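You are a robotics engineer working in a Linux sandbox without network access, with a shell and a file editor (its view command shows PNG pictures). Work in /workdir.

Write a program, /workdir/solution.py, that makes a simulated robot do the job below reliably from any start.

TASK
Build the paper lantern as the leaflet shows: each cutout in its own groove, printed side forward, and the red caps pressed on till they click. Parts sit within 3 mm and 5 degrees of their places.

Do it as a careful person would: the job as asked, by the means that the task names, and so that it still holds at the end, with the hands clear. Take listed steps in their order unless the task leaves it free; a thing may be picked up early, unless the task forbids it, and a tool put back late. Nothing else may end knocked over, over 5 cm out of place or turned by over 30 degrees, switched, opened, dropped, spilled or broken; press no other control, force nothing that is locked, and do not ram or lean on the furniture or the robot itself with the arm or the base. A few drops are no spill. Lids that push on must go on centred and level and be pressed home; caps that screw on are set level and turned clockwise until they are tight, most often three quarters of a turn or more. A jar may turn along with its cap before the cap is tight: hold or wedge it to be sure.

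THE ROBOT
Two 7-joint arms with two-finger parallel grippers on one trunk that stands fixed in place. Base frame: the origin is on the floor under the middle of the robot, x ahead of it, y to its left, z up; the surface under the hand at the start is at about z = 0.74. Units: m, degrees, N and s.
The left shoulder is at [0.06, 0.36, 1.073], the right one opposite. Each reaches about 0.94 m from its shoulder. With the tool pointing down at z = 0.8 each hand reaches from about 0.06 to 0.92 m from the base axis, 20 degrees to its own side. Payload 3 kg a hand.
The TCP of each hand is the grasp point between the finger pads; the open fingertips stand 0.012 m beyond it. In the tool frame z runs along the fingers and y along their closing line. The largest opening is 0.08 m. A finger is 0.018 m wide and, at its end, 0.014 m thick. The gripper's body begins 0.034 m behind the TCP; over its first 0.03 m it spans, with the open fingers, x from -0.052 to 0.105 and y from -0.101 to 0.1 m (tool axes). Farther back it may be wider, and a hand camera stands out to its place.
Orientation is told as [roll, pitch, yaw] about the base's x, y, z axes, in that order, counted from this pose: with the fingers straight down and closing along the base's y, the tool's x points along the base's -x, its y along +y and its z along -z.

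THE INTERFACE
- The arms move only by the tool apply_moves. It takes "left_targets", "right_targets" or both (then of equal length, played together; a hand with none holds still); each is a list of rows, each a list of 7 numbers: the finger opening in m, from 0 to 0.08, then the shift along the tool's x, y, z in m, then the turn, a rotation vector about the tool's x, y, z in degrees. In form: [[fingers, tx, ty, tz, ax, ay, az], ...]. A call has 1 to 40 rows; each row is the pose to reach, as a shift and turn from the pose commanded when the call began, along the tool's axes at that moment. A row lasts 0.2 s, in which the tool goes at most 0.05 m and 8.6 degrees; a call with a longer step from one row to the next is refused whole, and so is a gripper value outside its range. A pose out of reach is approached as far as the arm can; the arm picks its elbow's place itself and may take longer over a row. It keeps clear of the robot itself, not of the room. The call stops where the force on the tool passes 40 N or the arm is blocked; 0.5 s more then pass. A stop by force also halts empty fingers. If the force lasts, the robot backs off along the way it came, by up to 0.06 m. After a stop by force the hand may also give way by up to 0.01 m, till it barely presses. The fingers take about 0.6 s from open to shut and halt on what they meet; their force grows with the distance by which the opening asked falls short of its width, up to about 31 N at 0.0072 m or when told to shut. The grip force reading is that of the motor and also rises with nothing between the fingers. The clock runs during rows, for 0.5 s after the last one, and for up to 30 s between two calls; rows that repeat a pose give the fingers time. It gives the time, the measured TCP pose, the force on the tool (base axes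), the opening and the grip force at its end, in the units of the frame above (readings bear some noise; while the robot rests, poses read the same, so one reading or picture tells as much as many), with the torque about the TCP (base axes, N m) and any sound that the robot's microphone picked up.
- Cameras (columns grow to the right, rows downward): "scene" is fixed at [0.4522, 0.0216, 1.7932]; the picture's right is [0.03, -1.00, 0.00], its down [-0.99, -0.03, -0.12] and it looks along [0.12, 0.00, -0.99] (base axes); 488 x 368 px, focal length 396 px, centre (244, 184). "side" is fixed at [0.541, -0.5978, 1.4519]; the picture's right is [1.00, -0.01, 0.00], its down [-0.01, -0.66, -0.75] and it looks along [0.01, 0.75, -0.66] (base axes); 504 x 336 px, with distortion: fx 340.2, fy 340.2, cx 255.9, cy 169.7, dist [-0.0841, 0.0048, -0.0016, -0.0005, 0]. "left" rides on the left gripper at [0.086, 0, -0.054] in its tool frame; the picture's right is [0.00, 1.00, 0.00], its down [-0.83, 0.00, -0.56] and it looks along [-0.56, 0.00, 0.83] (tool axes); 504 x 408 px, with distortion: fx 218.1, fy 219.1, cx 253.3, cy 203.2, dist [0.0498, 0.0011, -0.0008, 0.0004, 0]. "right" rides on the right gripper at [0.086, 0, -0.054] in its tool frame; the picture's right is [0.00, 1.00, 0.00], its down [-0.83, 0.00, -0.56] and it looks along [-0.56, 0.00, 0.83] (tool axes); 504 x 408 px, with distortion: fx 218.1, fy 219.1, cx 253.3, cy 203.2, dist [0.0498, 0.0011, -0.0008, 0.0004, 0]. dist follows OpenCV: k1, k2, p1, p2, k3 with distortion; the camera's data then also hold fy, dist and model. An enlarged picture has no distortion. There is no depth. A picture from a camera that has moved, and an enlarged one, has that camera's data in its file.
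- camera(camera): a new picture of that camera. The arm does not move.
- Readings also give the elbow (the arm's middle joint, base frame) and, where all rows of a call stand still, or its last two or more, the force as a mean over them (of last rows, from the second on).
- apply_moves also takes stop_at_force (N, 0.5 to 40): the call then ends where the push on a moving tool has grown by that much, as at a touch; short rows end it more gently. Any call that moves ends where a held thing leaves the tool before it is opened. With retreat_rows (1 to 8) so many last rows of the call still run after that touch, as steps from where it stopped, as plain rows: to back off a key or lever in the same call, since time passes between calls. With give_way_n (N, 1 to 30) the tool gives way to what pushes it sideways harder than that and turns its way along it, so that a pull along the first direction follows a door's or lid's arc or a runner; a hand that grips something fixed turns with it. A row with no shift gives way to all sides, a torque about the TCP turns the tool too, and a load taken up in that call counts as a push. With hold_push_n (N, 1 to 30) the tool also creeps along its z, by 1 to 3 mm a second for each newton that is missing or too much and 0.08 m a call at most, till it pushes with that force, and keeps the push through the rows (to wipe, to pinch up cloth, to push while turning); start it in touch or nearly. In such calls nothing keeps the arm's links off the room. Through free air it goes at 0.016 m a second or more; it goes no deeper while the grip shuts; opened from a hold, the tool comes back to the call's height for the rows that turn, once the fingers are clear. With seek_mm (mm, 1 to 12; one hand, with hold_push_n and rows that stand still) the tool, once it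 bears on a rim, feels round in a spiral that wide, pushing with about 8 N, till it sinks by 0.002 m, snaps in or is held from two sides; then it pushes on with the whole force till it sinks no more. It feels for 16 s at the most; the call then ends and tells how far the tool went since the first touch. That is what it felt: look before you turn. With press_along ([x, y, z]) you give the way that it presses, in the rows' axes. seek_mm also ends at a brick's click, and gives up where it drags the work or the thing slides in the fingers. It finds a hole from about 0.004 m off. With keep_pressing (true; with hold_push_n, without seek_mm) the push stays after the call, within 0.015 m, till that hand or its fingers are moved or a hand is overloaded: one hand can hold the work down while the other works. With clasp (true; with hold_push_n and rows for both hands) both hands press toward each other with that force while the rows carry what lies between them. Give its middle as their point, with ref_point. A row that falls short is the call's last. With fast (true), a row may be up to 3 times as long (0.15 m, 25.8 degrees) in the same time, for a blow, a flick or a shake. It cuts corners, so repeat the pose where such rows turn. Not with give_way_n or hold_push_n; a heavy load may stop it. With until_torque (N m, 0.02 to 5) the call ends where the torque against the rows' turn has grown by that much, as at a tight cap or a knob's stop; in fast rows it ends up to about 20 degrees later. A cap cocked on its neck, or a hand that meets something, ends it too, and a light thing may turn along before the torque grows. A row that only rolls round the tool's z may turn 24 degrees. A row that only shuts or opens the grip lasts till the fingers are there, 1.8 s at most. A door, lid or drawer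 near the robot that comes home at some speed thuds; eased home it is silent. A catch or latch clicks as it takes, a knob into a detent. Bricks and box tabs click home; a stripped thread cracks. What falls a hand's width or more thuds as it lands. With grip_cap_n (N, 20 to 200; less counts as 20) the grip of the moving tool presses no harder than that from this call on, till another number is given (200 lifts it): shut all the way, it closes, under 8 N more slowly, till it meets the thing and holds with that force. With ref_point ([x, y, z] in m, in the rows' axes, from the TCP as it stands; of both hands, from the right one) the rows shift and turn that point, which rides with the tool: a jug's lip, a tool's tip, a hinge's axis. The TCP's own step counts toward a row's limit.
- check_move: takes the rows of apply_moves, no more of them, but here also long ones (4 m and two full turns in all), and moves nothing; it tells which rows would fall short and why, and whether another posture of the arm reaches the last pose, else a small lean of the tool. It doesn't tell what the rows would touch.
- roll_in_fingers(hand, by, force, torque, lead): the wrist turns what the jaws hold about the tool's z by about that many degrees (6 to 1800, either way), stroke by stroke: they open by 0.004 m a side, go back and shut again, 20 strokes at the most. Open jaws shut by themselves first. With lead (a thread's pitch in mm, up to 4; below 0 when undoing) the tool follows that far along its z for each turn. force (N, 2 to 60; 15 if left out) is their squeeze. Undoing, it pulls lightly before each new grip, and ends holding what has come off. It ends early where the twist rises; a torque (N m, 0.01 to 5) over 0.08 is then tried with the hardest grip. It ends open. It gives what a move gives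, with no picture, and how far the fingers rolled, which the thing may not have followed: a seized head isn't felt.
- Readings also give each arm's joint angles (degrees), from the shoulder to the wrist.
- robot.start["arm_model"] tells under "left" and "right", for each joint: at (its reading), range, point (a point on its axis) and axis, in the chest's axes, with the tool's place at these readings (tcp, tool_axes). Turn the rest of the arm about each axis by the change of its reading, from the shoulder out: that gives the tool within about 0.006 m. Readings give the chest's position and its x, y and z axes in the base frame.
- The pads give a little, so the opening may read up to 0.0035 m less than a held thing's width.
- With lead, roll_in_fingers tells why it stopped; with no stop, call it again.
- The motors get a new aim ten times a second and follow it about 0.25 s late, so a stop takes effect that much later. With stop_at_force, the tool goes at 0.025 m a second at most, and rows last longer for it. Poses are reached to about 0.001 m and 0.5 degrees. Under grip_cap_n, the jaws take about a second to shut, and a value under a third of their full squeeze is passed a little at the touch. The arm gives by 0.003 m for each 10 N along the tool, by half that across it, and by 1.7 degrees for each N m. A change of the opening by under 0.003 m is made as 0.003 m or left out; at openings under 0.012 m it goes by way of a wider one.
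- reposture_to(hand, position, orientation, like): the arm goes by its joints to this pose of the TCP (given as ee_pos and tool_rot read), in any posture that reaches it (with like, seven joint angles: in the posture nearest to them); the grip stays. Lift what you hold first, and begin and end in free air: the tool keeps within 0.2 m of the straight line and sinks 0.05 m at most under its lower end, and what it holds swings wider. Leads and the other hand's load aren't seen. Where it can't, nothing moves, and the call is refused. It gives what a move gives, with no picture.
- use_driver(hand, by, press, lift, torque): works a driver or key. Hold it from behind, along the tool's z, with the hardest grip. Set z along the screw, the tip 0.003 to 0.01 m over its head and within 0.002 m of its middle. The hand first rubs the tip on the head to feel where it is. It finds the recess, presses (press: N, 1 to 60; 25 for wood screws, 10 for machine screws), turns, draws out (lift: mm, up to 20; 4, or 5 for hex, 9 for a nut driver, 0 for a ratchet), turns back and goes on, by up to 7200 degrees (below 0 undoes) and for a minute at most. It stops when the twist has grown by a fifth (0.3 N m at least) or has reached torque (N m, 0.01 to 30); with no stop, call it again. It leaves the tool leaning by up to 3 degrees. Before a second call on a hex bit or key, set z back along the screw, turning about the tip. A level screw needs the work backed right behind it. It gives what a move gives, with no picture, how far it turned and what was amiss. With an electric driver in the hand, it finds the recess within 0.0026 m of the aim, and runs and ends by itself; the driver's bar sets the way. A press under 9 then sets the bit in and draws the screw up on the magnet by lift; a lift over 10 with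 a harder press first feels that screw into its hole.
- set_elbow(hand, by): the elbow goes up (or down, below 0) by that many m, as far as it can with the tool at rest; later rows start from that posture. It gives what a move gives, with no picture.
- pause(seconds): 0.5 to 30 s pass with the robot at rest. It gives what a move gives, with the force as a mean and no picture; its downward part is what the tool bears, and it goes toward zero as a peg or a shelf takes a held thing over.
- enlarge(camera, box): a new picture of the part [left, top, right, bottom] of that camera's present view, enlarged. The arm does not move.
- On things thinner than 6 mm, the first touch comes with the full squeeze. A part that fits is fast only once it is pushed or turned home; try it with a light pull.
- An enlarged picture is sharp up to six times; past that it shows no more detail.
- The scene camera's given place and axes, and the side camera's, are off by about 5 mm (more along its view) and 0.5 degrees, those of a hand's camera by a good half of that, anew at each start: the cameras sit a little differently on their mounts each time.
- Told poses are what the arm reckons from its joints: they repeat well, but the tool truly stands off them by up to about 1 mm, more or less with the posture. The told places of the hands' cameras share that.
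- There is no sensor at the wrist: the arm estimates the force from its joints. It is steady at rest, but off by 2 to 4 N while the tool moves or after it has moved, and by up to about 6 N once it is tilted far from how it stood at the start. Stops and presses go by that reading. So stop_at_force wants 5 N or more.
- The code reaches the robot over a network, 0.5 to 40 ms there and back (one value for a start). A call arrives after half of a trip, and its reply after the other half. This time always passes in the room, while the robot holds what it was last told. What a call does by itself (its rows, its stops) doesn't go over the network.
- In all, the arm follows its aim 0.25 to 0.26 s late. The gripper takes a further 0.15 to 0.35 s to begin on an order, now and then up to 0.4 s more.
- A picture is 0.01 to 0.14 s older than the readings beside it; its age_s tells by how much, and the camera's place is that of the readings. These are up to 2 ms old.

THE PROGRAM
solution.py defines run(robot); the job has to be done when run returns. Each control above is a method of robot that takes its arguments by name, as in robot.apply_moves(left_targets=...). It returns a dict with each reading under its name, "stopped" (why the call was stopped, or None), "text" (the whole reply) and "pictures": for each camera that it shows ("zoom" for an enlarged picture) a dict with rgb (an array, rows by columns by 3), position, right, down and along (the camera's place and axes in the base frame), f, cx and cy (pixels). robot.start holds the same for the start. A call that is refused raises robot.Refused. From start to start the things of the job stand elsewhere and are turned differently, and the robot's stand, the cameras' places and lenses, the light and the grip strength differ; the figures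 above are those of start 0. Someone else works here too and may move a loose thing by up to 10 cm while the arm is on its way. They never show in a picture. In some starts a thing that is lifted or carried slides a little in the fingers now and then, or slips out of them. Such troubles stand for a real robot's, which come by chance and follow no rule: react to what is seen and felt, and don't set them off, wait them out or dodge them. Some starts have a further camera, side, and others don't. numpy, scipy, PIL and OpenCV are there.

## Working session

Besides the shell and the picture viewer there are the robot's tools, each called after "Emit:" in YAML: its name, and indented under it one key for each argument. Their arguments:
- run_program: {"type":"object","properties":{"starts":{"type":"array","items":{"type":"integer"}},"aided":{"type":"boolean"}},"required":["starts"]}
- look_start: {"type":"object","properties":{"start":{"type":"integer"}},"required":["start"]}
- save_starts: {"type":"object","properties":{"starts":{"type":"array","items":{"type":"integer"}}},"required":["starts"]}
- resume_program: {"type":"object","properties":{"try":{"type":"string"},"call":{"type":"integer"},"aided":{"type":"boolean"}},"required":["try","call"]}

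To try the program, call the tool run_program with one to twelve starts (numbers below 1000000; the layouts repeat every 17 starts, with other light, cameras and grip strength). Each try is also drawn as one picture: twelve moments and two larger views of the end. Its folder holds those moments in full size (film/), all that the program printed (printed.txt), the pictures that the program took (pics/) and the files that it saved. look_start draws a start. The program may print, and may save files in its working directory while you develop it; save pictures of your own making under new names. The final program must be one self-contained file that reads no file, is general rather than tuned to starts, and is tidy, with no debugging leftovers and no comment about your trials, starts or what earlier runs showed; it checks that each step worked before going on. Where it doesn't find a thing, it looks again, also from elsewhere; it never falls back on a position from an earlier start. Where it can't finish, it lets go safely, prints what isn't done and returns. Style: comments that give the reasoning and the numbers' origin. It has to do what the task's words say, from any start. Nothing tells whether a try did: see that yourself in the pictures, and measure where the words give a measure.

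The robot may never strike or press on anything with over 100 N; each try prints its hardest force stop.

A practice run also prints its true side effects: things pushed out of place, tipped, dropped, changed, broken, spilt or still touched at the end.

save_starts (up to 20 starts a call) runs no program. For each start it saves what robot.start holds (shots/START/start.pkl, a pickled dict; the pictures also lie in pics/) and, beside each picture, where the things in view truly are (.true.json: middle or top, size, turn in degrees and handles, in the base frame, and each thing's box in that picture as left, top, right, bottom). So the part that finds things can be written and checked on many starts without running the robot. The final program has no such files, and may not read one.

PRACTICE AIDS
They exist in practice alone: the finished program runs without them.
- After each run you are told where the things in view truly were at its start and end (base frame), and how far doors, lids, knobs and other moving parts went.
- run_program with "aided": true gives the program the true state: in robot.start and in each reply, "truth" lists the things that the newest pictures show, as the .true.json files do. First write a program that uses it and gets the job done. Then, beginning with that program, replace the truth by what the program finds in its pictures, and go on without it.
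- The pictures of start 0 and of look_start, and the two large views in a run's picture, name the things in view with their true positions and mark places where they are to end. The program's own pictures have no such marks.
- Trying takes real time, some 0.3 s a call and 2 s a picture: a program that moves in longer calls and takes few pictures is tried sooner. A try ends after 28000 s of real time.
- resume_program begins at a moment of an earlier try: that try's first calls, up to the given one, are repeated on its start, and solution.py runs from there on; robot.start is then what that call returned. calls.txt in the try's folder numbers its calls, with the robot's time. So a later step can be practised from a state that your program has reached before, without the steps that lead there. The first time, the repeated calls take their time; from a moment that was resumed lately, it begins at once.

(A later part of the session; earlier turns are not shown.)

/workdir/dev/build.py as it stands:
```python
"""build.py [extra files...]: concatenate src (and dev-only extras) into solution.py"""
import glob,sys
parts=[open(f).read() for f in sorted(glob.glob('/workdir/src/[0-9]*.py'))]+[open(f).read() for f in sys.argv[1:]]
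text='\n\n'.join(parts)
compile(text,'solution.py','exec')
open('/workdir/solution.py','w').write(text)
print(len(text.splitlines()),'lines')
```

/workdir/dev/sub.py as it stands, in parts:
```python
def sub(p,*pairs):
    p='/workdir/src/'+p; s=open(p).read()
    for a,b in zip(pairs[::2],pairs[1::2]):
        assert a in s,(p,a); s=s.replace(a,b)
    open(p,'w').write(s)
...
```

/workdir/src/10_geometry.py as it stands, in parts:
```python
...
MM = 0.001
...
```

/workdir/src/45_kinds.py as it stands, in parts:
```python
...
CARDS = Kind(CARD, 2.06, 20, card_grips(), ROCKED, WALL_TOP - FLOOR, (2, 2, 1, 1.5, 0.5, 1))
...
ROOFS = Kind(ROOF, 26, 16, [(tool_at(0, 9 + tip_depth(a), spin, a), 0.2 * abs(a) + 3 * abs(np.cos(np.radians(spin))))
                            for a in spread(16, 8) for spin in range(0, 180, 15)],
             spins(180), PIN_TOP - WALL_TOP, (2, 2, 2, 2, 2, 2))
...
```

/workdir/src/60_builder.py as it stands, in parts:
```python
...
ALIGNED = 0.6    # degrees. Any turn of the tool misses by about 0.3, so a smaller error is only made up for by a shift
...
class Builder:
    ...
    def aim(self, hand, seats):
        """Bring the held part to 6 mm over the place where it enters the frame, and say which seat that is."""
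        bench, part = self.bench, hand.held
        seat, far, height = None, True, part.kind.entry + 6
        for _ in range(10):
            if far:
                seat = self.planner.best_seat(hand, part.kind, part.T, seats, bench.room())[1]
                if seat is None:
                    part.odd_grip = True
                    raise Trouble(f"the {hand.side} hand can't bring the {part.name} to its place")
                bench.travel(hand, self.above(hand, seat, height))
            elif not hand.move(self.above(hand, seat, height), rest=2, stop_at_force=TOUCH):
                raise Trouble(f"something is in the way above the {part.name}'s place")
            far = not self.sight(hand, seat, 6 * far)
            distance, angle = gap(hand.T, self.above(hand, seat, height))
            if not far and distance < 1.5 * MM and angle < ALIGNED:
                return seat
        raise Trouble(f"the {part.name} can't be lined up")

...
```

```bash
cd /workdir && python - <<'EOF'
exec(open('dev/sub.py').read())
sub('60_builder.py',
'''        seat, far, height = None, True, part.kind.entry + 6
''',
'''        seat, far, height = None, True, part.kind.entry + 6
        askew = ALIGNED if part.kind in (CARDS, ROOFS) else 2    # a small part's tilt shows only to a degree or so
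''',
'distance < 1.5 * MM and angle < ALIGNED:', 'distance < 1.5 * MM and angle < askew:')
EOF
awk 'length>120' src/*.py; python dev/build.py dev/hook.py dev/keep.py; rm -rf /tmp/src_040; cp -r src /tmp/src_040; df -h /workdir | tail -1
```

```text
2392 lines
/dev/vda        252G   12G   70G  14% /
```

Emit:
run_program:
  starts: [124,125,126,127,128,129,130,131,132,133,134,135]

```text
start 124: the program ran to its end; ended at 590 s after 363 calls; force stops 0; side effects: none; picture: runs/040_start124/film.png
truly, at the start (base frame, m): lantern frame middle [0.593, 0.017, 0.815], turned 162.0 degrees; gate cutout middle [0.735, -0.2, 0.806], turned -90.0 degrees; fir cutout middle [0.695, 0.24, 0.806], turned -90.0 degrees; village cutout middle [0.775, -0.2, 0.806], turned -90.0 degrees; forest cutout middle [0.775, 0.24, 0.806], turned -90.0 degrees; mountain cutout middle [0.695, -0.2, 0.806], turned -90.0 degrees; star cutout middle [0.737, 0.24, 0.806], turned -90.0 degrees; diffuser sheet middle [0.815, 0.24, 0.806], turned -90.0 degrees; roof frame middle [0.509, 0.23, 0.762], turned -17.0 degrees; battery tealight middle [0.52, -0.26, 0.765], turned 8.0 degrees; battery tealight middle [0.532, -0.144, 0.767], turned 101.0 degrees; pin cap middle [0.531, -0.308, 0.758], turned -2.0 degrees; pin cap middle [0.653, -0.158, 0.758], turned -112.0 degrees; card stand middle [0.735, -0.2, 0.764], turned -90.0 degrees; card stand middle [0.755, 0.24, 0.764], turned -90.0 degrees; project board middle [0.69, 0.02, 0.744], turned -90.0 degrees
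truly, at the end (base frame, m): lantern frame middle [0.594, 0.018, 0.815], turned 162.0 degrees; gate cutout middle [0.617, 0.088, 0.814], turned 162.0 degrees; fir cutout middle [0.613, 0.073, 0.814], turned 161.0 degrees; village cutout middle [0.607, 0.059, 0.814], turned 162.0 degrees; forest cutout middle [0.602, 0.045, 0.814], turned 162.0 degrees; mountain cutout middle [0.598, 0.031, 0.814], turned 162.0 degrees; star cutout middle [0.594, 0.016, 0.814], turned 161.0 degrees; diffuser sheet middle [0.589, 0.002, 0.814], turned 162.0 degrees; roof frame middle [0.603, 0.045, 0.882], turned -18.0 degrees; battery tealight middle [0.615, -0.053, 0.781], turned -59.0 degrees; battery tealight middle [0.535, -0.025, 0.781], turned 93.0 degrees; pin cap middle [0.524, 0.071, 0.883], turned 39.0 degrees; pin cap middle [0.682, 0.019, 0.883], turned -41.0 degrees
A setback: the forest slipped out of the fingers.
The lantern is built.

start 125: the program ran to its end; ended at 500 s after 320 calls; force stops 0; side effects: none; picture: runs/040_start125/film.png
truly, at the start (base frame, m): lantern frame middle [0.6, 0.103, 0.815], turned 12.0 degrees; gate cutout middle [0.785, -0.15, 0.806], turned -90.0 degrees; fir cutout middle [0.745, 0.29, 0.806], turned -90.0 degrees; village cutout middle [0.825, -0.15, 0.806], turned -90.0 degrees; forest cutout middle [0.825, 0.29, 0.806], turned -90.0 degrees; mountain cutout middle [0.745, -0.15, 0.806], turned -90.0 degrees; star cutout middle [0.787, 0.29, 0.806], turned -90.0 degrees; diffuser sheet middle [0.865, 0.29, 0.806], turned -90.0 degrees; roof frame middle [0.556, 0.315, 0.761], turned 9.0 degrees; battery tealight middle [0.493, -0.074, 0.759], turned -54.0 degrees; battery tealight middle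 [0.47, -0.147, 0.759], turned -172.0 degrees; pin cap middle [0.569, -0.068, 0.75], turned -47.0 degrees; pin cap middle [0.764, -0.273, 0.758], turned -31.0 degrees; project board middle [0.74, 0.07, 0.744], turned -90.0 degrees; card stand middle [0.785, -0.15, 0.764], turned -90.0 degrees; card stand middle [0.805, 0.29, 0.764], turned -90.0 degrees
truly, at the end (base frame, m): lantern frame middle [0.6, 0.103, 0.815], turned 12.0 degrees; gate cutout middle [0.615, 0.03, 0.814], turned 12.0 degrees; fir cutout middle [0.611, 0.046, 0.814], turned 12.0 degrees; village cutout middle [0.609, 0.06, 0.814], turned 12.0 degrees; forest cutout middle [0.606, 0.075, 0.814], turned 12.0 degrees; mountain cutout middle [0.603, 0.089, 0.814], turned 12.0 degrees; star cutout middle [0.6, 0.104, 0.814], turned 12.0 degrees; diffuser sheet middle [0.596, 0.119, 0.814], turned 12.0 degrees; roof frame middle [0.606, 0.075, 0.882], turned 12.0 degrees; battery tealight middle [0.547, 0.153, 0.781], turned -12.0 degrees; battery tealight middle [0.628, 0.17, 0.781], turned -30.0 degrees; pin cap middle [0.525, 0.058, 0.883], turned -35.0 degrees; pin cap middle [0.687, 0.092, 0.883], turned 2.0 degrees; napkin middle [0.443, -0.669, 0.761], its own corners [[0.453, -0.625, 0.74], [0.496, -0.715, 0.747], [0.377, -0.782, 0.74], [0.33, -0.616, 0.74]], 35% lying open
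The lantern is built.

start 126: the program ran to its end; ended at 677 s after 412 calls; force stops 0; side effects: none; picture: runs/040_start126/film.png
truly, at the start (base frame, m): lantern frame middle [0.568, 0.041, 0.815], turned 13.0 degrees; gate cutout middle [0.735, -0.2, 0.806], turned -90.0 degrees; fir cutout middle [0.695, 0.24, 0.806], turned -90.0 degrees; village cutout middle [0.775, -0.2, 0.806], turned -90.0 degrees; forest cutout middle [0.775, 0.24, 0.806], turned -90.0 degrees; mountain cutout middle [0.695, -0.2, 0.806], turned -90.0 degrees; star cutout middle [0.737, 0.24, 0.806], turned -90.0 degrees; diffuser sheet middle [0.815, 0.24, 0.806], turned -90.0 degrees; roof frame middle [0.55, 0.32, 0.763], turned -34.0 degrees; battery tealight middle [0.596, -0.211, 0.767], turned 110.0 degrees; battery tealight middle [0.516, -0.196, 0.764], turned -102.0 degrees; pin cap middle [0.611, -0.317, 0.758], turned 144.0 degrees; pin cap middle [0.654, -0.26, 0.758], turned -129.0 degrees; card stand middle [0.755, 0.24, 0.764], turned -90.0 degrees; project board middle [0.69, 0.02, 0.744], turned -90.0 degrees; card stand middle [0.735, -0.2, 0.764], turned -90.0 degrees
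truly, at the end (base frame, m): lantern frame middle [0.568, 0.041, 0.815], turned 13.0 degrees; gate cutout middle [0.584, -0.031, 0.814], turned 13.0 degrees; fir cutout middle [0.58, -0.017, 0.814], turned 13.0 degrees; village cutout middle [0.577, -0.002, 0.814], turned 13.0 degrees; forest cutout middle [0.574, 0.012, 0.814], turned 13.0 degrees; mountain cutout middle [0.571, 0.027, 0.814], turned 13.0 degrees; star cutout middle [0.568, 0.042, 0.814], turned 13.0 degrees; diffuser sheet middle [0.564, 0.057, 0.814], turned 13.0 degrees; roof frame middle [0.575, 0.013, 0.882], turned 13.0 degrees; battery tealight middle [0.595, 0.107, 0.781], turned -84.0 degrees; battery tealight middle [0.515, 0.089, 0.781], turned 54.0 degrees; pin cap middle [0.655, 0.031, 0.883], turned 169.0 degrees; pin cap middle [0.493, -0.006, 0.883], turned -56.0 degrees
A setback: the tealight isn't where it was.
A setback: the fir slipped out of the fingers.
The lantern is built.

start 127: the program ran to its end; ended at 535 s after 337 calls; force stops 0; side effects: none; picture: runs/040_start127/film.png
truly, at the start (base frame, m): lantern frame middle [0.642, 0.12, 0.815], turned -90.0 degrees; gate cutout middle [0.735, -0.1, 0.806], turned -90.0 degrees; fir cutout middle [0.695, 0.34, 0.806], turned -90.0 degrees; village cutout middle [0.775, -0.1, 0.806], turned -90.0 degrees; forest cutout middle [0.775, 0.34, 0.806], turned -90.0 degrees; mountain cutout middle [0.695, -0.1, 0.806], turned -90.0 degrees; star cutout middle [0.737, 0.34, 0.806], turned -90.0 degrees; diffuser sheet middle [0.815, 0.34, 0.806], turned -90.0 degrees; roof frame middle [0.507, 0.363, 0.762], turned -15.0 degrees; battery tealight middle [0.59, -0.213, 0.767], turned 59.0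 degrees; battery tealight middle [0.457, -0.003, 0.759], turned 157.0 degrees; pin cap middle [0.463, -0.063, 0.75], turned -67.0 degrees; pin cap middle [0.708, -0.227, 0.758], turned -160.0 degrees; card stand middle [0.755, 0.34, 0.764], turned -90.0 degrees; project board middle [0.69, 0.12, 0.744], turned -90.0 degrees; card stand middle [0.735, -0.1, 0.764], turned -90.0 degrees
truly, at the end (base frame, m): lantern frame middle [0.642, 0.12, 0.815], turned -90.0 degrees; gate cutout middle [0.568, 0.12, 0.814], turned -90.0 degrees; fir cutout middle [0.583, 0.121, 0.814], turned -90.0 degrees; village cutout middle [0.598, 0.121, 0.814], turned -90.0 degrees; forest cutout middle [0.614, 0.121, 0.814], turned -90.0 degrees; mountain cutout middle [0.628, 0.121, 0.814], turned -90.0 degrees; star cutout middle [0.643, 0.119, 0.814], turned -90.0 degrees; diffuser sheet middle [0.658, 0.12, 0.814], turned -90.0 degrees; roof frame middle [0.613, 0.12, 0.882], turned -90.0 degrees; battery tealight middle [0.702, 0.078, 0.781], turned 80.0 degrees; battery tealight middle [0.702, 0.161, 0.781], turned 177.0 degrees; pin cap middle [0.613, 0.203, 0.883], turned -37.0 degrees; pin cap middle [0.613, 0.037, 0.883], turned 162.0 degrees; napkin middle [0.393, -0.619, 0.761], its own corners [[0.404, -0.574, 0.74], [0.447, -0.665, 0.747], [0.327, -0.732, 0.74], [0.28, -0.566, 0.74]], 35% lying open
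A setback: the cap slipped out of the fingers.
The lantern is built.

start 128: the program ran to its end; ended at 677 s after 410 calls; force stops 0; side effects: none; picture: runs/040_start128/film.png
truly, at the start (base frame, m): lantern frame middle [0.595, 0.12, 0.815], turned -19.0 degrees; gate cutout middle [0.735, -0.1, 0.806], turned -90.0 degrees; fir cutout middle [0.695, 0.34, 0.806], turned -90.0 degrees; village cutout middle [0.775, -0.1, 0.806], turned -90.0 degrees; forest cutout middle [0.775, 0.34, 0.806], turned -90.0 degrees; mountain cutout middle [0.695, -0.1, 0.806], turned -90.0 degrees; star cutout middle [0.737, 0.34, 0.806], turned -90.0 degrees; diffuser sheet middle [0.815, 0.34, 0.806], turned -90.0 degrees; roof frame middle [0.502, 0.377, 0.761], turned -75.0 degrees; battery tealight middle [0.573, -0.029, 0.767], turned 112.0 degrees; battery tealight middle [0.392, -0.001, 0.759], turned 44.0 degrees; pin cap middle [0.442, -0.101, 0.75], turned 163.0 degrees; pin cap middle [0.676, -0.2, 0.758], turned -173.0 degrees; card stand middle [0.755, 0.34, 0.764], turned -90.0 degrees; project board middle [0.69, 0.12, 0.744], turned -90.0 degrees; card stand middle [0.735, -0.1, 0.764], turned -90.0 degrees
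truly, at the end (base frame, m): lantern frame middle [0.595, 0.12, 0.815], turned -19.0 degrees; gate cutout middle [0.571, 0.05, 0.814], turned -19.0 degrees; fir cutout middle [0.575, 0.065, 0.814], turned -19.0 degrees; village cutout middle [0.581, 0.078, 0.814], turned -19.0 degrees; forest cutout middle [0.585, 0.093, 0.814], turned -19.0 degrees; mountain cutout middle [0.591, 0.106, 0.814], turned -19.0 degrees; star cutout middle [0.595, 0.121, 0.814], turned -19.0 degrees; diffuser sheet middle [0.601, 0.135, 0.814], turned -19.0 degrees; roof frame middle [0.586, 0.092, 0.882], turned 161.0 degrees; battery tealight middle [0.575, 0.19, 0.781], turned -167.0 degrees; battery tealight middle [0.654, 0.163, 0.781], turned 176.0 degrees; pin cap middle [0.664, 0.065, 0.883], turned -167.0 degrees; pin cap middle [0.507, 0.12, 0.883], turned -143.0 degrees; napkin middle [0.393, -0.619, 0.761], its own corners [[0.404, -0.574, 0.74], [0.447, -0.665, 0.747], [0.327, -0.732, 0.74], [0.28, -0.566, 0.74]], 35% lying open
A setback: the tealight slipped out of the fingers.
A setback: the star slipped out of the fingers.
The lantern is built.

start 129: the program ran to its end; ended at 594 s after 380 calls; force stops 0; side effects: none; picture: runs/040_start129/film.png
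truly, at the start (base frame, m): lantern frame middle [0.692, 0.12, 0.815], turned -90.0 degrees; gate cutout middle [0.785, -0.1, 0.806], turned -90.0 degrees; fir cutout middle [0.745, 0.34, 0.806], turned -90.0 degrees; village cutout middle [0.825, -0.1, 0.806], turned -90.0 degrees; forest cutout middle [0.825, 0.34, 0.806], turned -90.0 degrees; mountain cutout middle [0.745, -0.1, 0.806], turned -90.0 degrees; star cutout middle [0.787, 0.34, 0.806], turned -90.0 degrees; diffuser sheet middle [0.865, 0.34, 0.806], turned -90.0 degrees; roof frame middle [0.566, 0.349, 0.762], turned -154.0 degrees; battery tealight middle [0.472, -0.048, 0.759], turned -124.0 degrees; battery tealight middle [0.64, -0.069, 0.767], turned 146.0 degrees; pin cap middle [0.476, -0.182, 0.75], turned -9.0 degrees; pin cap middle [0.736, -0.268, 0.758], turned -101.0 degrees; card stand middle [0.785, -0.1, 0.764], turned -90.0 degrees; napkin middle [0.658, -0.632, 0.763], its own corners [[0.678, -0.604, 0.742], [0.71, -0.673, 0.76], [0.733, -0.685, 0.786], [0.565, -0.698, 0.74]], 27% lying open
truly, at the end (base frame, m): lantern frame middle [0.692, 0.12, 0.815], turned -90.0 degrees; gate cutout middle [0.619, 0.12, 0.814], turned -90.0 degrees; fir cutout middle [0.633, 0.12, 0.814], turned -90.0 degrees; village cutout middle [0.648, 0.12, 0.814], turned -90.0 degrees; forest cutout middle [0.663, 0.121, 0.814], turned -90.0 degrees; mountain cutout middle [0.678, 0.12, 0.814], turned -90.0 degrees; star cutout middle [0.693, 0.12, 0.814], turned -90.0 degrees; diffuser sheet middle [0.708, 0.121, 0.814], turned -90.0 degrees; roof frame middle [0.664, 0.121, 0.882], turned -90.0 degrees; battery tealight middle [0.751, 0.162, 0.781], turned -104.0 degrees; battery tealight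 middle [0.751, 0.078, 0.781], turned 15.0 degrees; pin cap middle [0.663, 0.203, 0.883], turned 32.0 degrees; pin cap middle [0.663, 0.037, 0.883], turned -72.0 degrees; napkin middle [0.443, -0.619, 0.761], its own corners [[0.454, -0.574, 0.74], [0.497, -0.665, 0.747], [0.377, -0.732, 0.74], [0.33, -0.566, 0.74]], 35% lying open
The lantern is built.

start 130: the program ran to its end; ended at 722 s after 424 calls; force stops 0; side effects: none; picture: runs/040_start130/film.png
truly, at the start (base frame, m): lantern frame middle [0.545, 0.254, 0.815], turned 103.0 degrees; gate cutout middle [0.742, -0.05, 0.806], turned -90.0 degrees; fir cutout middle [0.703, 0.39, 0.806], turned -90.0 degrees; village cutout middle [0.782, -0.05, 0.806], turned -90.0 degrees; forest cutout middle [0.783, 0.39, 0.806], turned -90.0 degrees; mountain cutout middle [0.702, -0.05, 0.806], turned -90.0 degrees; star cutout middle [0.745, 0.39, 0.806], turned -90.0 degrees; diffuser sheet middle [0.823, 0.39, 0.806], turned -90.0 degrees; roof frame middle [0.56, 0.459, 0.763], turned 15.0 degrees; battery tealight middle [0.59, 0.052, 0.767], turned 167.0 degrees; battery tealight middle [0.561, -0.018, 0.767], turned 10.0 degrees; pin cap middle [0.561, -0.067, 0.758], turned 12.0 degrees; pin cap middle [0.746, -0.151, 0.758], turned 21.0 degrees; card stand middle [0.742, -0.05, 0.764], turned -90.0 degrees; project board middle [0.697, 0.17, 0.744], turned -90.0 degrees; card stand middle [0.763, 0.39, 0.764], turned -90.0 degrees
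truly, at the end (base frame, m): lantern frame middle [0.546, 0.255, 0.815], turned 103.0 degrees; gate cutout middle [0.618, 0.272, 0.814], turned 103.0 degrees; fir cutout middle [0.603, 0.268, 0.814], turned 103.0 degrees; village cutout middle [0.589, 0.265, 0.814], turned 103.0 degrees; forest cutout middle [0.574, 0.262, 0.814], turned 103.0 degrees; mountain cutout middle [0.559, 0.257, 0.814], turned 103.0 degrees; star cutout middle [0.545, 0.254, 0.814], turned 103.0 degrees; diffuser sheet middle [0.53, 0.25, 0.814], turned 103.0 degrees; roof frame middle [0.574, 0.261, 0.882], turned 103.0 degrees; battery tealight middle [0.479, 0.283, 0.781], turned -99.0 degrees; battery tealight middle [0.498, 0.201, 0.781], turned 33.0 degrees; pin cap middle [0.555, 0.342, 0.883], turned 36.0 degrees; pin cap middle [0.593, 0.18, 0.883], turned 40.0 degrees; napkin middle [0.393, -0.569, 0.761], its own corners [[0.404, -0.524, 0.74], [0.447, -0.615, 0.747], [0.327, -0.682, 0.74], [0.28, -0.516, 0.74]], 35% lying open
A setback: the mountain slipped out of the fingers.
A setback: the village caught 23 mm short of its seat.
A setback: the cap isn't where it was.
The lantern is built.

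start 131: the program ran to its end; ended at 647 s after 410 calls; force stops 0; side effects: none; picture: runs/040_start131/film.png
truly, at the start (base frame, m): lantern frame middle [0.642, 0.17, 0.815], turned -90.0 degrees; gate cutout middle [0.735, -0.05, 0.806], turned -90.0 degrees; fir cutout middle [0.695, 0.39, 0.806], turned -90.0 degrees; village cutout middle [0.775, -0.05, 0.806], turned -90.0 degrees; forest cutout middle [0.775, 0.39, 0.806], turned -90.0 degrees; mountain cutout middle [0.695, -0.05, 0.806], turned -90.0 degrees; star cutout middle [0.737, 0.39, 0.806], turned -90.0 degrees; diffuser sheet middle [0.815, 0.39, 0.806], turned -90.0 degrees; roof frame middle [0.552, 0.435, 0.763], turned -105.0 degrees; battery tealight middle [0.62, -0.004, 0.767], turned -54.0 degrees; battery tealight middle [0.539, -0.052, 0.767], turned 58.0 degrees; pin cap middle [0.444, -0.027, 0.75], turned -49.0 degrees; pin cap middle [0.696, -0.189, 0.758], turned -145.0 degrees; card stand middle [0.735, -0.05, 0.764], turned -90.0 degrees; project board middle [0.69, 0.17, 0.744], turned -90.0 degrees
truly, at the end (base frame, m): lantern frame middle [0.642, 0.17, 0.815], turned -90.0 degrees; gate cutout middle [0.568, 0.171, 0.814], turned -90.0 degrees; fir cutout middle [0.584, 0.17, 0.814], turned -90.0 degrees; village cutout middle [0.598, 0.17, 0.814], turned -90.0 degrees; forest cutout middle [0.613, 0.171, 0.814], turned -90.0 degrees; mountain cutout middle [0.629, 0.17, 0.814], turned -90.0 degrees; star cutout middle [0.643, 0.169, 0.814], turned -90.0 degrees; diffuser sheet middle [0.658, 0.17, 0.814], turned -90.0 degrees; roof frame middle [0.614, 0.17, 0.882], turned -90.0 degrees; battery tealight middle [0.701, 0.128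, 0.781], turned 166.0 degrees; battery tealight middle [0.701, 0.212, 0.781], turned 68.0 degrees; pin cap middle [0.613, 0.253, 0.883], turned -20.0 degrees; pin cap middle [0.613, 0.087, 0.883], turned -125.0 degrees; napkin middle [0.393, -0.569, 0.761], its own corners [[0.403, -0.525, 0.74], [0.446, -0.615, 0.747], [0.327, -0.682, 0.74], [0.28, -0.516, 0.74]], 35% lying open
A setback: the village slipped out of the fingers.
The lantern is built.

start 132: the program ran to its end; ended at 518 s after 334 calls; force stops 0; side effects: none; picture: runs/040_start132/film.png
truly, at the start (base frame, m): lantern frame middle [0.596, 0.118, 0.815], turned 167.0 degrees; gate cutout middle [0.785, -0.15, 0.806], turned -90.0 degrees; fir cutout middle [0.745, 0.29, 0.806], turned -90.0 degrees; village cutout middle [0.825, -0.15, 0.806], turned -90.0 degrees; forest cutout middle [0.825, 0.29, 0.806], turned -90.0 degrees; mountain cutout middle [0.745, -0.15, 0.806], turned -90.0 degrees; star cutout middle [0.787, 0.29, 0.806], turned -90.0 degrees; diffuser sheet middle [0.865, 0.29, 0.806], turned -90.0 degrees; roof frame middle [0.563, 0.349, 0.762], turned 136.0 degrees; battery tealight middle [0.515, -0.152, 0.759], turned -104.0 degrees; battery tealight middle [0.611, -0.268, 0.767], turned -17.0 degrees; pin cap middle [0.609, -0.07, 0.758], turned -9.0 degrees; pin cap middle [0.796, -0.294, 0.758], turned 148.0 degrees; card stand middle [0.785, -0.15, 0.764], turned -90.0 degrees; card stand middle [0.805, 0.29, 0.764], turned -90.0 degrees; project board middle [0.74, 0.07, 0.744], turned -90.0 degrees
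truly, at the end (base frame, m): lantern frame middle [0.596, 0.118, 0.815], turned 167.0 degrees; gate cutout middle [0.612, 0.19, 0.814], turned 167.0 degrees; fir cutout middle [0.61, 0.175, 0.814], turned 167.0 degrees; village cutout middle [0.605, 0.162, 0.814], turned 167.0 degrees; forest cutout middle [0.603, 0.146, 0.814], turned 167.0 degrees; mountain cutout middle [0.599, 0.131, 0.814], turned 167.0 degrees; star cutout middle [0.595, 0.117, 0.814], turned 167.0 degrees; diffuser sheet middle [0.592, 0.103, 0.814], turned 167.0 degrees; roof frame middle [0.603, 0.146, 0.882], turned -13.0 degrees; battery tealight middle [0.541, 0.069, 0.781], turned -107.0 degrees; battery tealight middle [0.624, 0.052, 0.781], turned -60.0 degrees; pin cap middle [0.683, 0.128, 0.883], turned -2.0 degrees; pin cap middle [0.522, 0.165, 0.883], turned -165.0 degrees; napkin middle [0.443, -0.669, 0.761], its own corners [[0.453, -0.625, 0.74], [0.496, -0.715, 0.747], [0.377, -0.782, 0.74], [0.33, -0.616, 0.74]], 35% lying open
The lantern is built.

start 133: the program ran to its end; ended at 534 s after 338 calls; force stops 0; side effects: none; picture: runs/040_start133/film.png
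truly, at the start (base frame, m): lantern frame middle [0.642, 0.068, 0.815], turned -89.0 degrees; gate cutout middle [0.737, -0.151, 0.806], turned -89.0 degrees; fir cutout middle [0.692, 0.288, 0.806], turned -89.0 degrees; village cutout middle [0.777, -0.151, 0.806], turned -89.0 degrees; forest cutout middle [0.772, 0.289, 0.806], turned -89.0 degrees; mountain cutout middle [0.697, -0.152, 0.806], turned -89.0 degrees; star cutout middle [0.734, 0.289, 0.806], turned -89.0 degrees; diffuser sheet middle [0.812, 0.29, 0.806], turned -89.0 degrees; roof frame middle [0.519, 0.304, 0.762], turned -175.0 degrees; battery tealight middle [0.559, -0.086, 0.767], turned -83.0 degrees; battery tealight middle [0.454, -0.172, 0.759], turned 151.0 degrees; pin cap middle [0.536, -0.17, 0.758], turned -111.0 degrees; pin cap middle [0.692, -0.301, 0.758], turned -95.0 degrees; card stand middle [0.737, -0.151, 0.764], turned -89.0 degrees; project board middle [0.69, 0.068, 0.744], turned -89.0 degrees; card stand middle [0.752, 0.289, 0.764], turned -89.0 degrees
truly, at the end (base frame, m): lantern frame middle [0.642, 0.068, 0.815], turned -89.0 degrees; gate cutout middle [0.568, 0.067, 0.814], turned -90.0 degrees; fir cutout middle [0.583, 0.068, 0.814], turned -90.0 degrees; village cutout middle [0.598, 0.067, 0.814], turned -89.0 degrees; forest cutout middle [0.613, 0.068, 0.814], turned -89.0 degrees; mountain cutout middle [0.628, 0.068, 0.814], turned -89.0 degrees; star cutout middle [0.643, 0.068, 0.814], turned -89.0 degrees; diffuser sheet middle [0.658, 0.068, 0.814], turned -89.0 degrees; roof frame middle [0.613, 0.068, 0.882], turned 91.0 degrees; battery tealight middle [0.701, 0.11, 0.781], turned -39.0 degrees; battery tealight middle [0.701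, 0.027, 0.781], turned 172.0 degrees; pin cap middle [0.614, -0.015, 0.883], turned -102.0 degrees; pin cap middle [0.612, 0.151, 0.883], turned -57.0 degrees; napkin middle [0.393, -0.669, 0.761], its own corners [[0.404, -0.624, 0.74], [0.447, -0.715, 0.747], [0.327, -0.782, 0.74], [0.28, -0.616, 0.74]], 35% lying open
A setback: the tealight isn't where it was.
The lantern is built.

start 134: the program ran to its end; ended at 565 s after 328 calls; force stops 0; side effects: none; picture: runs/040_start134/film.png
truly, at the start (base frame, m): lantern frame middle [0.642, 0.12, 0.815], turned -90.0 degrees; gate cutout middle [0.735, -0.1, 0.806], turned -90.0 degrees; fir cutout middle [0.695, 0.34, 0.806], turned -90.0 degrees; village cutout middle [0.775, -0.1, 0.806], turned -90.0 degrees; forest cutout middle [0.775, 0.34, 0.806], turned -90.0 degrees; mountain cutout middle [0.695, -0.1, 0.806], turned -90.0 degrees; star cutout middle [0.737, 0.34, 0.806], turned -90.0 degrees; diffuser sheet middle [0.815, 0.34, 0.806], turned -90.0 degrees; roof frame middle [0.546, 0.39, 0.763], turned -116.0 degrees; battery tealight middle [0.607, -0.09, 0.767], turned -102.0 degrees; battery tealight middle [0.515, -0.167, 0.764], turned 28.0 degrees; pin cap middle [0.517, -0.098, 0.75], turned 105.0 degrees; pin cap middle [0.727, -0.213, 0.758], turned 143.0 degrees; card stand middle [0.755, 0.34, 0.764], turned -90.0 degrees; project board middle [0.69, 0.12, 0.744], turned -90.0 degrees; card stand middle [0.735, -0.1, 0.764], turned -90.0 degrees
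truly, at the end (base frame, m): lantern frame middle [0.642, 0.12, 0.815], turned -90.0 degrees; gate cutout middle [0.568, 0.119, 0.814], turned -90.0 degrees; fir cutout middle [0.583, 0.12, 0.814], turned -90.0 degrees; village cutout middle [0.598, 0.119, 0.814], turned -90.0 degrees; forest cutout middle [0.613, 0.121, 0.814], turned -90.0 degrees; mountain cutout middle [0.628, 0.12, 0.814], turned -90.0 degrees; star cutout middle [0.643, 0.12, 0.814], turned -90.0 degrees; diffuser sheet middle [0.658, 0.12, 0.814], turned -90.0 degrees; roof frame middle [0.546, 0.39, 0.763], turned -116.0 degrees; battery tealight middle [0.7, 0.078, 0.781], turned 148.0 degrees; battery tealight middle [0.702, 0.163, 0.781], turned 78.0 degrees; pin cap middle [0.517, -0.098, 0.75], turned 105.0 degrees; pin cap middle [0.727, -0.213, 0.758], turned 143.0 degrees; napkin middle [0.393, -0.619, 0.761], its own corners [[0.403, -0.575, 0.74], [0.446, -0.665, 0.747], [0.327, -0.732, 0.74], [0.28, -0.566, 0.74]], 35% lying open
A setback: the gate slipped out of the fingers.
A setback: neither hand can get hold of the gate.
A setback: neither hand can get hold of the gate.
A setback: neither hand can get hold of the gate.
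Stopping, since the gate couldn't be built in. Not in place: gate, roof, cap, cap.

start 135: the program ran to its end; ended at 500 s after 333 calls; force stops 0; side effects: none; picture: runs/040_start135/film.png
truly, at the start (base frame, m): lantern frame middle [0.579, 0.107, 0.815], turned -86.0 degrees; gate cutout middle [0.735, -0.1, 0.806], turned -90.0 degrees; fir cutout middle [0.695, 0.34, 0.806], turned -90.0 degrees; village cutout middle [0.775, -0.1, 0.806], turned -90.0 degrees; forest cutout middle [0.775, 0.34, 0.806], turned -90.0 degrees; mountain cutout middle [0.695, -0.1, 0.806], turned -90.0 degrees; star cutout middle [0.737, 0.34, 0.806], turned -90.0 degrees; diffuser sheet middle [0.815, 0.34, 0.806], turned -90.0 degrees; roof frame middle [0.547, 0.341, 0.763], turned 118.0 degrees; battery tealight middle [0.534, -0.08, 0.767], turned -97.0 degrees; battery tealight middle [0.467, -0.205, 0.759], turned -82.0 degrees; pin cap middle [0.548, -0.034, 0.758], turned 32.0 degrees; pin cap middle [0.652, -0.233, 0.758], turned -149.0 degrees; card stand middle [0.735, -0.1, 0.764], turned -90.0 degrees; card stand middle [0.755, 0.34, 0.764], turned -90.0 degrees; project board middle [0.69, 0.12, 0.744], turned -90.0 degrees
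truly, at the end (base frame, m): lantern frame middle [0.579, 0.107, 0.815], turned -86.0 degrees; gate cutout middle [0.505, 0.101, 0.814], turned -86.0 degrees; fir cutout middle [0.52, 0.104, 0.814], turned -86.0 degrees; village cutout middle [0.535, 0.104, 0.814], turned -86.0 degrees; forest cutout middle [0.55, 0.106, 0.814], turned -86.0 degrees; mountain cutout middle [0.565, 0.107, 0.814], turned -86.0 degrees; star cutout middle [0.58, 0.108, 0.814], turned -86.0 degrees; diffuser sheet middle [0.596, 0.108, 0.814], turned -86.0 degrees; roof frame middle [0.55, 0.106, 0.882], turned 94.0 degrees; battery tealight middle [0.636, 0.153, 0.781], turned 127.0 degrees; battery tealight middle [0.641, 0.071, 0.781], turned -58.0 degrees; pin cap middle [0.556, 0.023, 0.883], turned 15.0 degrees; pin cap middle [0.544, 0.188, 0.883], turned -115.0 degrees; napkin middle [0.393, -0.619, 0.761], its own corners [[0.403, -0.575, 0.74], [0.446, -0.665, 0.747], [0.327, -0.732, 0.74], [0.28, -0.566, 0.74]], 35% lying open
A setback: the forest caught 87 mm short of its seat.
The lantern is built.
```

```bash
cd /workdir; python dev/sumry.py 040 | cut -c1-170; awk '/gate slipped/{f=1} f{print} /neither hand/{if(f) exit}' runs/040_start134/log.txt | cut -c1-190 | tail -22; grep -B8 'gate slipped' runs/040_start134/log.txt | cut -c1-200
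```

```text
== 040_start124
131 220.7 show_card left
136 233.3  -> [418.9 -199.4 1147.8] F [-1.0 -0.8 -0.3] w 79.9 g 0 right hand out of reach, approached as far as the arm can: row 1
184 308.7  -> [633.0 62.7 1012.6] F [-0.2 2.2 0.1] w 0.0 g 20 heard: thud | stopped in row 13 (left hand): the held thing left the tool
184 308.7 TROUBLE the forest slipped out of the fingers
277 465.1 show_card right
280 472.9  -> [420.7 199.3 1148.3] F [1.8 0.6 -0.9] w 79.9 g 0 left hand out of reach, approached as far as the arm can: row 1
363 589.6 end cpu 58
== 040_start125
320 500.3 end cpu 46
== 040_start126
 60 107.5 TROUBLE the tealight isn't where it was
172 306.5 show_card left
175 314.0  -> [420.8 -199.3 1149.1] F [0.4 -1.3 1.7] w 80.0 g 0 right hand out of reach, approached as far as the arm can: row 1
202 351.1 show_card right
206 363.0  -> [420.8 201.3 1147.6] F [-0.3 -2.5 -0.9] w 80.0 g 0 left hand out of reach, approached as far as the arm can: row 1
260 450.8  -> [422.1 200.9 1147.4] F [-0.8 0.2 -0.4] w 79.6 g 0 left hand out of reach, approached as far as the arm can: row 1
285 489.8 TROUBLE the fir slipped out of the fingers
412 676.6 end cpu 73
== 040_start127
278 431.3  -> [620.5 25.1 924.7] F [2.2 0.6 -0.8] w 0.0 g 22 heard: thud | stopped in row 8 (right hand): the held thing left the tool
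278 431.3 TROUBLE the cap slipped out of the fingers
337 535.5 end cpu 61
== 040_start128
131 238.9 TROUBLE the tealight slipped out of the fingers
198 360.7 TROUBLE the star slipped out of the fingers
410 676.8 end cpu 79
== 040_start129
272 439.8 show_card left
275 448.4  -> [420.4 -199.2 1148.1] F [-2.4 -0.4 -0.1] w 79.7 g 0 right hand out of reach, approached as far as the arm can: row 1
380 593.7 end cpu 57
== 040_start130
156 269.6 show_card left
157 273.6  -> [423.3 60.8 1079.8] F [0.8 0.0 -0.9] w 0.0 g 26 heard: thud | stopped in row 16 (left hand): the held thing left the tool
157 273.6 TROUBLE the mountain slipped out of the fingers
179 307.6 plan mountain left grasp [70.5 12.0 77.5] lean 90 width 9 odd True tool tilt 4 cpu 7.4
188 343.5 hand_over left
195 352.8  -> [388.1 -236.6 1125.7] F [-2.5 1.7 0.5] w 79.9 g 0 right hand out of reach, approached as far as the arm can: row 1
271 477.0 TROUBLE the village caught 23 mm short of its seat
275 479.1 show_card left
278 487.9  -> [420.5 -201.5 1148.7] F [-0.4 2.4 0.9] w 79.7 g 0 right hand out of reach, approached as far as the arm can: row 1
364 620.4 TROUBLE the cap isn't where it was
424 722.1 end cpu 87
== 040_start131
216 334.6 show_card right
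217 336.6  -> [533.8 79.7 1037.7] F [1.3 -0.6 0.4] w 0.0 g 27 heard: thud | stopped in row 5 (right hand): the held thing left the tool
217 336.6 TROUBLE the village slipped out of the fingers
236 370.2 plan village right grasp [-70.5 12.0 65.0] lean 90 width 9 odd True tool tilt 4 cpu 17.3
246 418.5 hand_over right
255 430.8  -> [391.0 235.8 1126.9] F [0.2 -3.5 -2.4] w 80.0 g 0 left hand out of reach, approached as far as the arm can: row 1
323 521.7 show_card left
327 531.4  -> [418.9 -200.5 1149.5] F [0.3 0.3 1.4] w 80.0 g 0 right hand out of reach, approached as far as the arm can: row 1
410 647.2 end cpu 80
== 040_start132
132 217.1 show_card left
136 229.0  -> [420.7 -199.6 1148.7] F [-1.5 -0.3 0.5] w 80.0 g 0 right hand out of reach, approached as far as the arm can: row 1
334 517.6 end cpu 42
== 040_start133
 80 147.7 TROUBLE the tealight isn't where it was
338 533.6 end cpu 61
== 040_start134
227 341.0 show_card left
230 349.9  -> [419.5 -201.2 1149.4] F [-0.6 -2.8 0.8] w 80.1 g 0 right hand out of reach, approached as far as the arm can: row 1
257 386.1 show_card right
260 394.8  -> [418.7 199.2 1147.6] F [0.9 0.7 -0.8] w 80.1 g 0 left hand out of reach, approached as far as the arm can: row 1
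268 409.3  -> [419.0 198.6 1147.9] F [0.2 -1.9 -0.1] w 80.1 g 0 left hand out of reach, approached as far as the arm can: row 1
278 423.6 TROUBLE the gate slipped out of the fingers
295 461.2 TROUBLE neither hand can get hold of the gate
327 550.3 TROUBLE the gate couldn't be built in
328 565.4 end cpu 93
== 040_start135
177 275.7 TROUBLE the forest caught 87 mm short of its seat
181 277.8 show_card left
184 286.5  -> [418.7 -201.1 1149.5] F [-0.2 2.6 -0.8] w 80.0 g 0 right hand out of reach, approached as far as the arm can: row 1
333 499.8 end cpu 48
280 427.4     apply r 11 [0.0 23.5 79.5 -146.7]  -> [487.7 74.5 1069.6] F [0.9 -2.7 0.5] w 0.0 g 31 
282 429.9     repos r 1 [0.0 0.0 0.0 0.0] {'hand': 'right', 'position': [0.35009999999999997, -0.41009999999999996, 1.1029], 'orientation': [0.0, 0.0, 0.0], 'like': [0.0, -50.0, 0.0, 155.0, 
283 433.6     apply l 16 [80.0 -249.5 -203.5 35.1]  -> [598.9 205.7 1068.8] F [0.8 0.9 -0.6] w 80.1 g 0 
285 436.5     repos l 1 [0.0 0.0 0.0 0.0] {'hand': 'left', 'position': [0.35009999999999997, 0.4099, 1.1029], 'orientation': [0.0, 0.0, 0.0], 'like': [0.0, -50.0, 0.0, 155.0, 0.0, 75.0, 0.0]
286 440.0     apply r 15 [0.0 -189.6 442.8 33.7]  -> [539.7 32.8 1069.2] F [-0.1 -2.1 0.8] w 0.0 g 31 
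287 440.0   fit [281, 284, 287] gate 0.58/52 moved [5.8 2.1 4.2][5.0 -4.6 -0.5] at [737.9 -105.3 757.5] -90.8 tilt 6.7
287 440.0   hunt [281, 284, 287] gate [609 145 857]85 [600 110 965]43 [613 51 802]89 cpu 4.6
288 448.3     apply r 15 [0.0 -137.9 28.9 0.8]  -> [560.3 172.4 1068.4] F [0.5 -2.0 2.1] w 0.0 g 31 
290 451.6     repos r 1 [0.0 0.0 0.0 0.0] {'hand': 'right', 'position': [0.35009999999999997, -0.41009999999999996, 1.1029], 'orientation': [0.0, 0.0, 0.0], 'like': [0.0, -50.0, 0.0, 155.0, 
291 454.9     apply l 14 [80.0 -258.5 -209.9 37.1]  -> [608.4 200.1 1065.5] F [0.2 -0.1 -0.6] w 80.1 g 0 
293 457.3     repos l 1 [0.0 0.0 0.0 0.0] {'hand': 'left', 'position': [0.35009999999999997, 0.4099, 1.1029], 'orientation': [0.0, 0.0, 0.0], 'like': [0.0, -50.0, 0.0, 155.0, 0.0, 75.0, 0.0]
294 461.2     apply r 17 [0.0 -259.4 499.4 36.3]  -> [609.7 89.4 1066.8] F [-0.9 -2.5 3.3] w 0.0 g 31 
295 461.2   hunt [289, 292, 295] gate [612 123 854]85 [597 26 889]67 [736 -104 810]2 cpu 4.7
295 461.2   fit [289, 292, 295] gate 0.73/255 moved [-0.9 0.0 0.0][-1.1 -0.6 3.3] at [559.9 124.5 849.8] -90.0 tilt 86.1
295 461.2   fit [289, 292, 295] gate 0.50/292 moved [-1.6 -8.3 1.7][-6.9 2.9 -3.0] at [560.8 125.7 858.1] -93.8 tilt 91.6
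295 461.2   fit [289, 292, 295] gate 0.34/514 moved [-0.6 0.8 0.3][-0.3 -0.1 1.2] at [557.8 140.7 853.1] 94.1 tilt 84.2
295 461.2   fit [289, 292, 295] gate 0.32/490 moved [-2.0 3.1 2.5][8.1 0.8 -0.0] at [559.9 139.6 855.6] 94.9 tilt 92.7
295 461.2   fit [289, 292, 295] gate 0.72/257 moved [-0.1 0.0 0.0][-0.0 -0.0 0.0] at [559.9 124.6 849.8] -89.9 tilt 86.1
295 461.2   fit [289, 292, 295] gate 0.80/329 moved [10.2 20.2 0.6][13.8 -0.2 0.1] at [561.9 114.2 829.7] -89.8 tilt 72.3
295 461.2   fit [289, 292, 295] gate 0.34/514 moved [-0.6 0.8 0.3][-0.3 -0.1 1.2] at [557.8 140.7 853.1] 94.1 tilt 84.2
295 461.2   fit [289, 292, 295] gate 0.32/490 moved [-2.0 3.1 2.5][8.1 0.8 -0.0] at [559.9 139.6 855.6] 94.9 tilt 92.7
295 461.2 TROUBLE neither hand can get hold of the gate
273 415.2   fit [273] corners 1.00/6 moved [-0.6 -0.0 -0.2][0.0 0.2 -0.0] at [-9.8 0.0 110.2] 0.0 tilt 3.0
274 418.0     apply r 4 [0.0 2.6 0.0 40.4] {'stop_at_force': 8.0} -> [568.0 105.0 981.6] F [-1.4 -1.2 2.8] w 1.1 g 40 
274 418.0       off seat [0.5 0.6 110.9][0.2 0.1 0.0]
276 418.0   fit [275, 276] frame 0.93/440 moved [0.2 0.7 0.1][-0.0 0.0 -0.4] at [613.5 120.8 747.0] -90.0 tilt 0.3
276 418.0   fit [276] corners 1.00/6 moved [-0.6 -0.0 -0.2][0.0 0.2 -0.0] at [-9.8 0.0 110.2] 0.0 tilt 3.0
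277 419.2     apply r 2 [0.0 0.1 -0.0 0.9]  -> [567.9 105.4 980.6] F [-1.5 -1.5 3.2] w 1.1 g 40 
277 419.2       off seat [-0.2 0.2 109.8][0.2 0.1 0.1]
278 423.6     apply r 21 [0.0 5.5 0.5 101.3] {'stop_at_force': 8.0} -> [567.6 104.9 884.0] F [0.1 -1.7 2.0] w 0.0 g 31 stopped in row 21 (right hand): the held thing left the tool
278 423.6 TROUBLE the gate slipped out of the fingers
```

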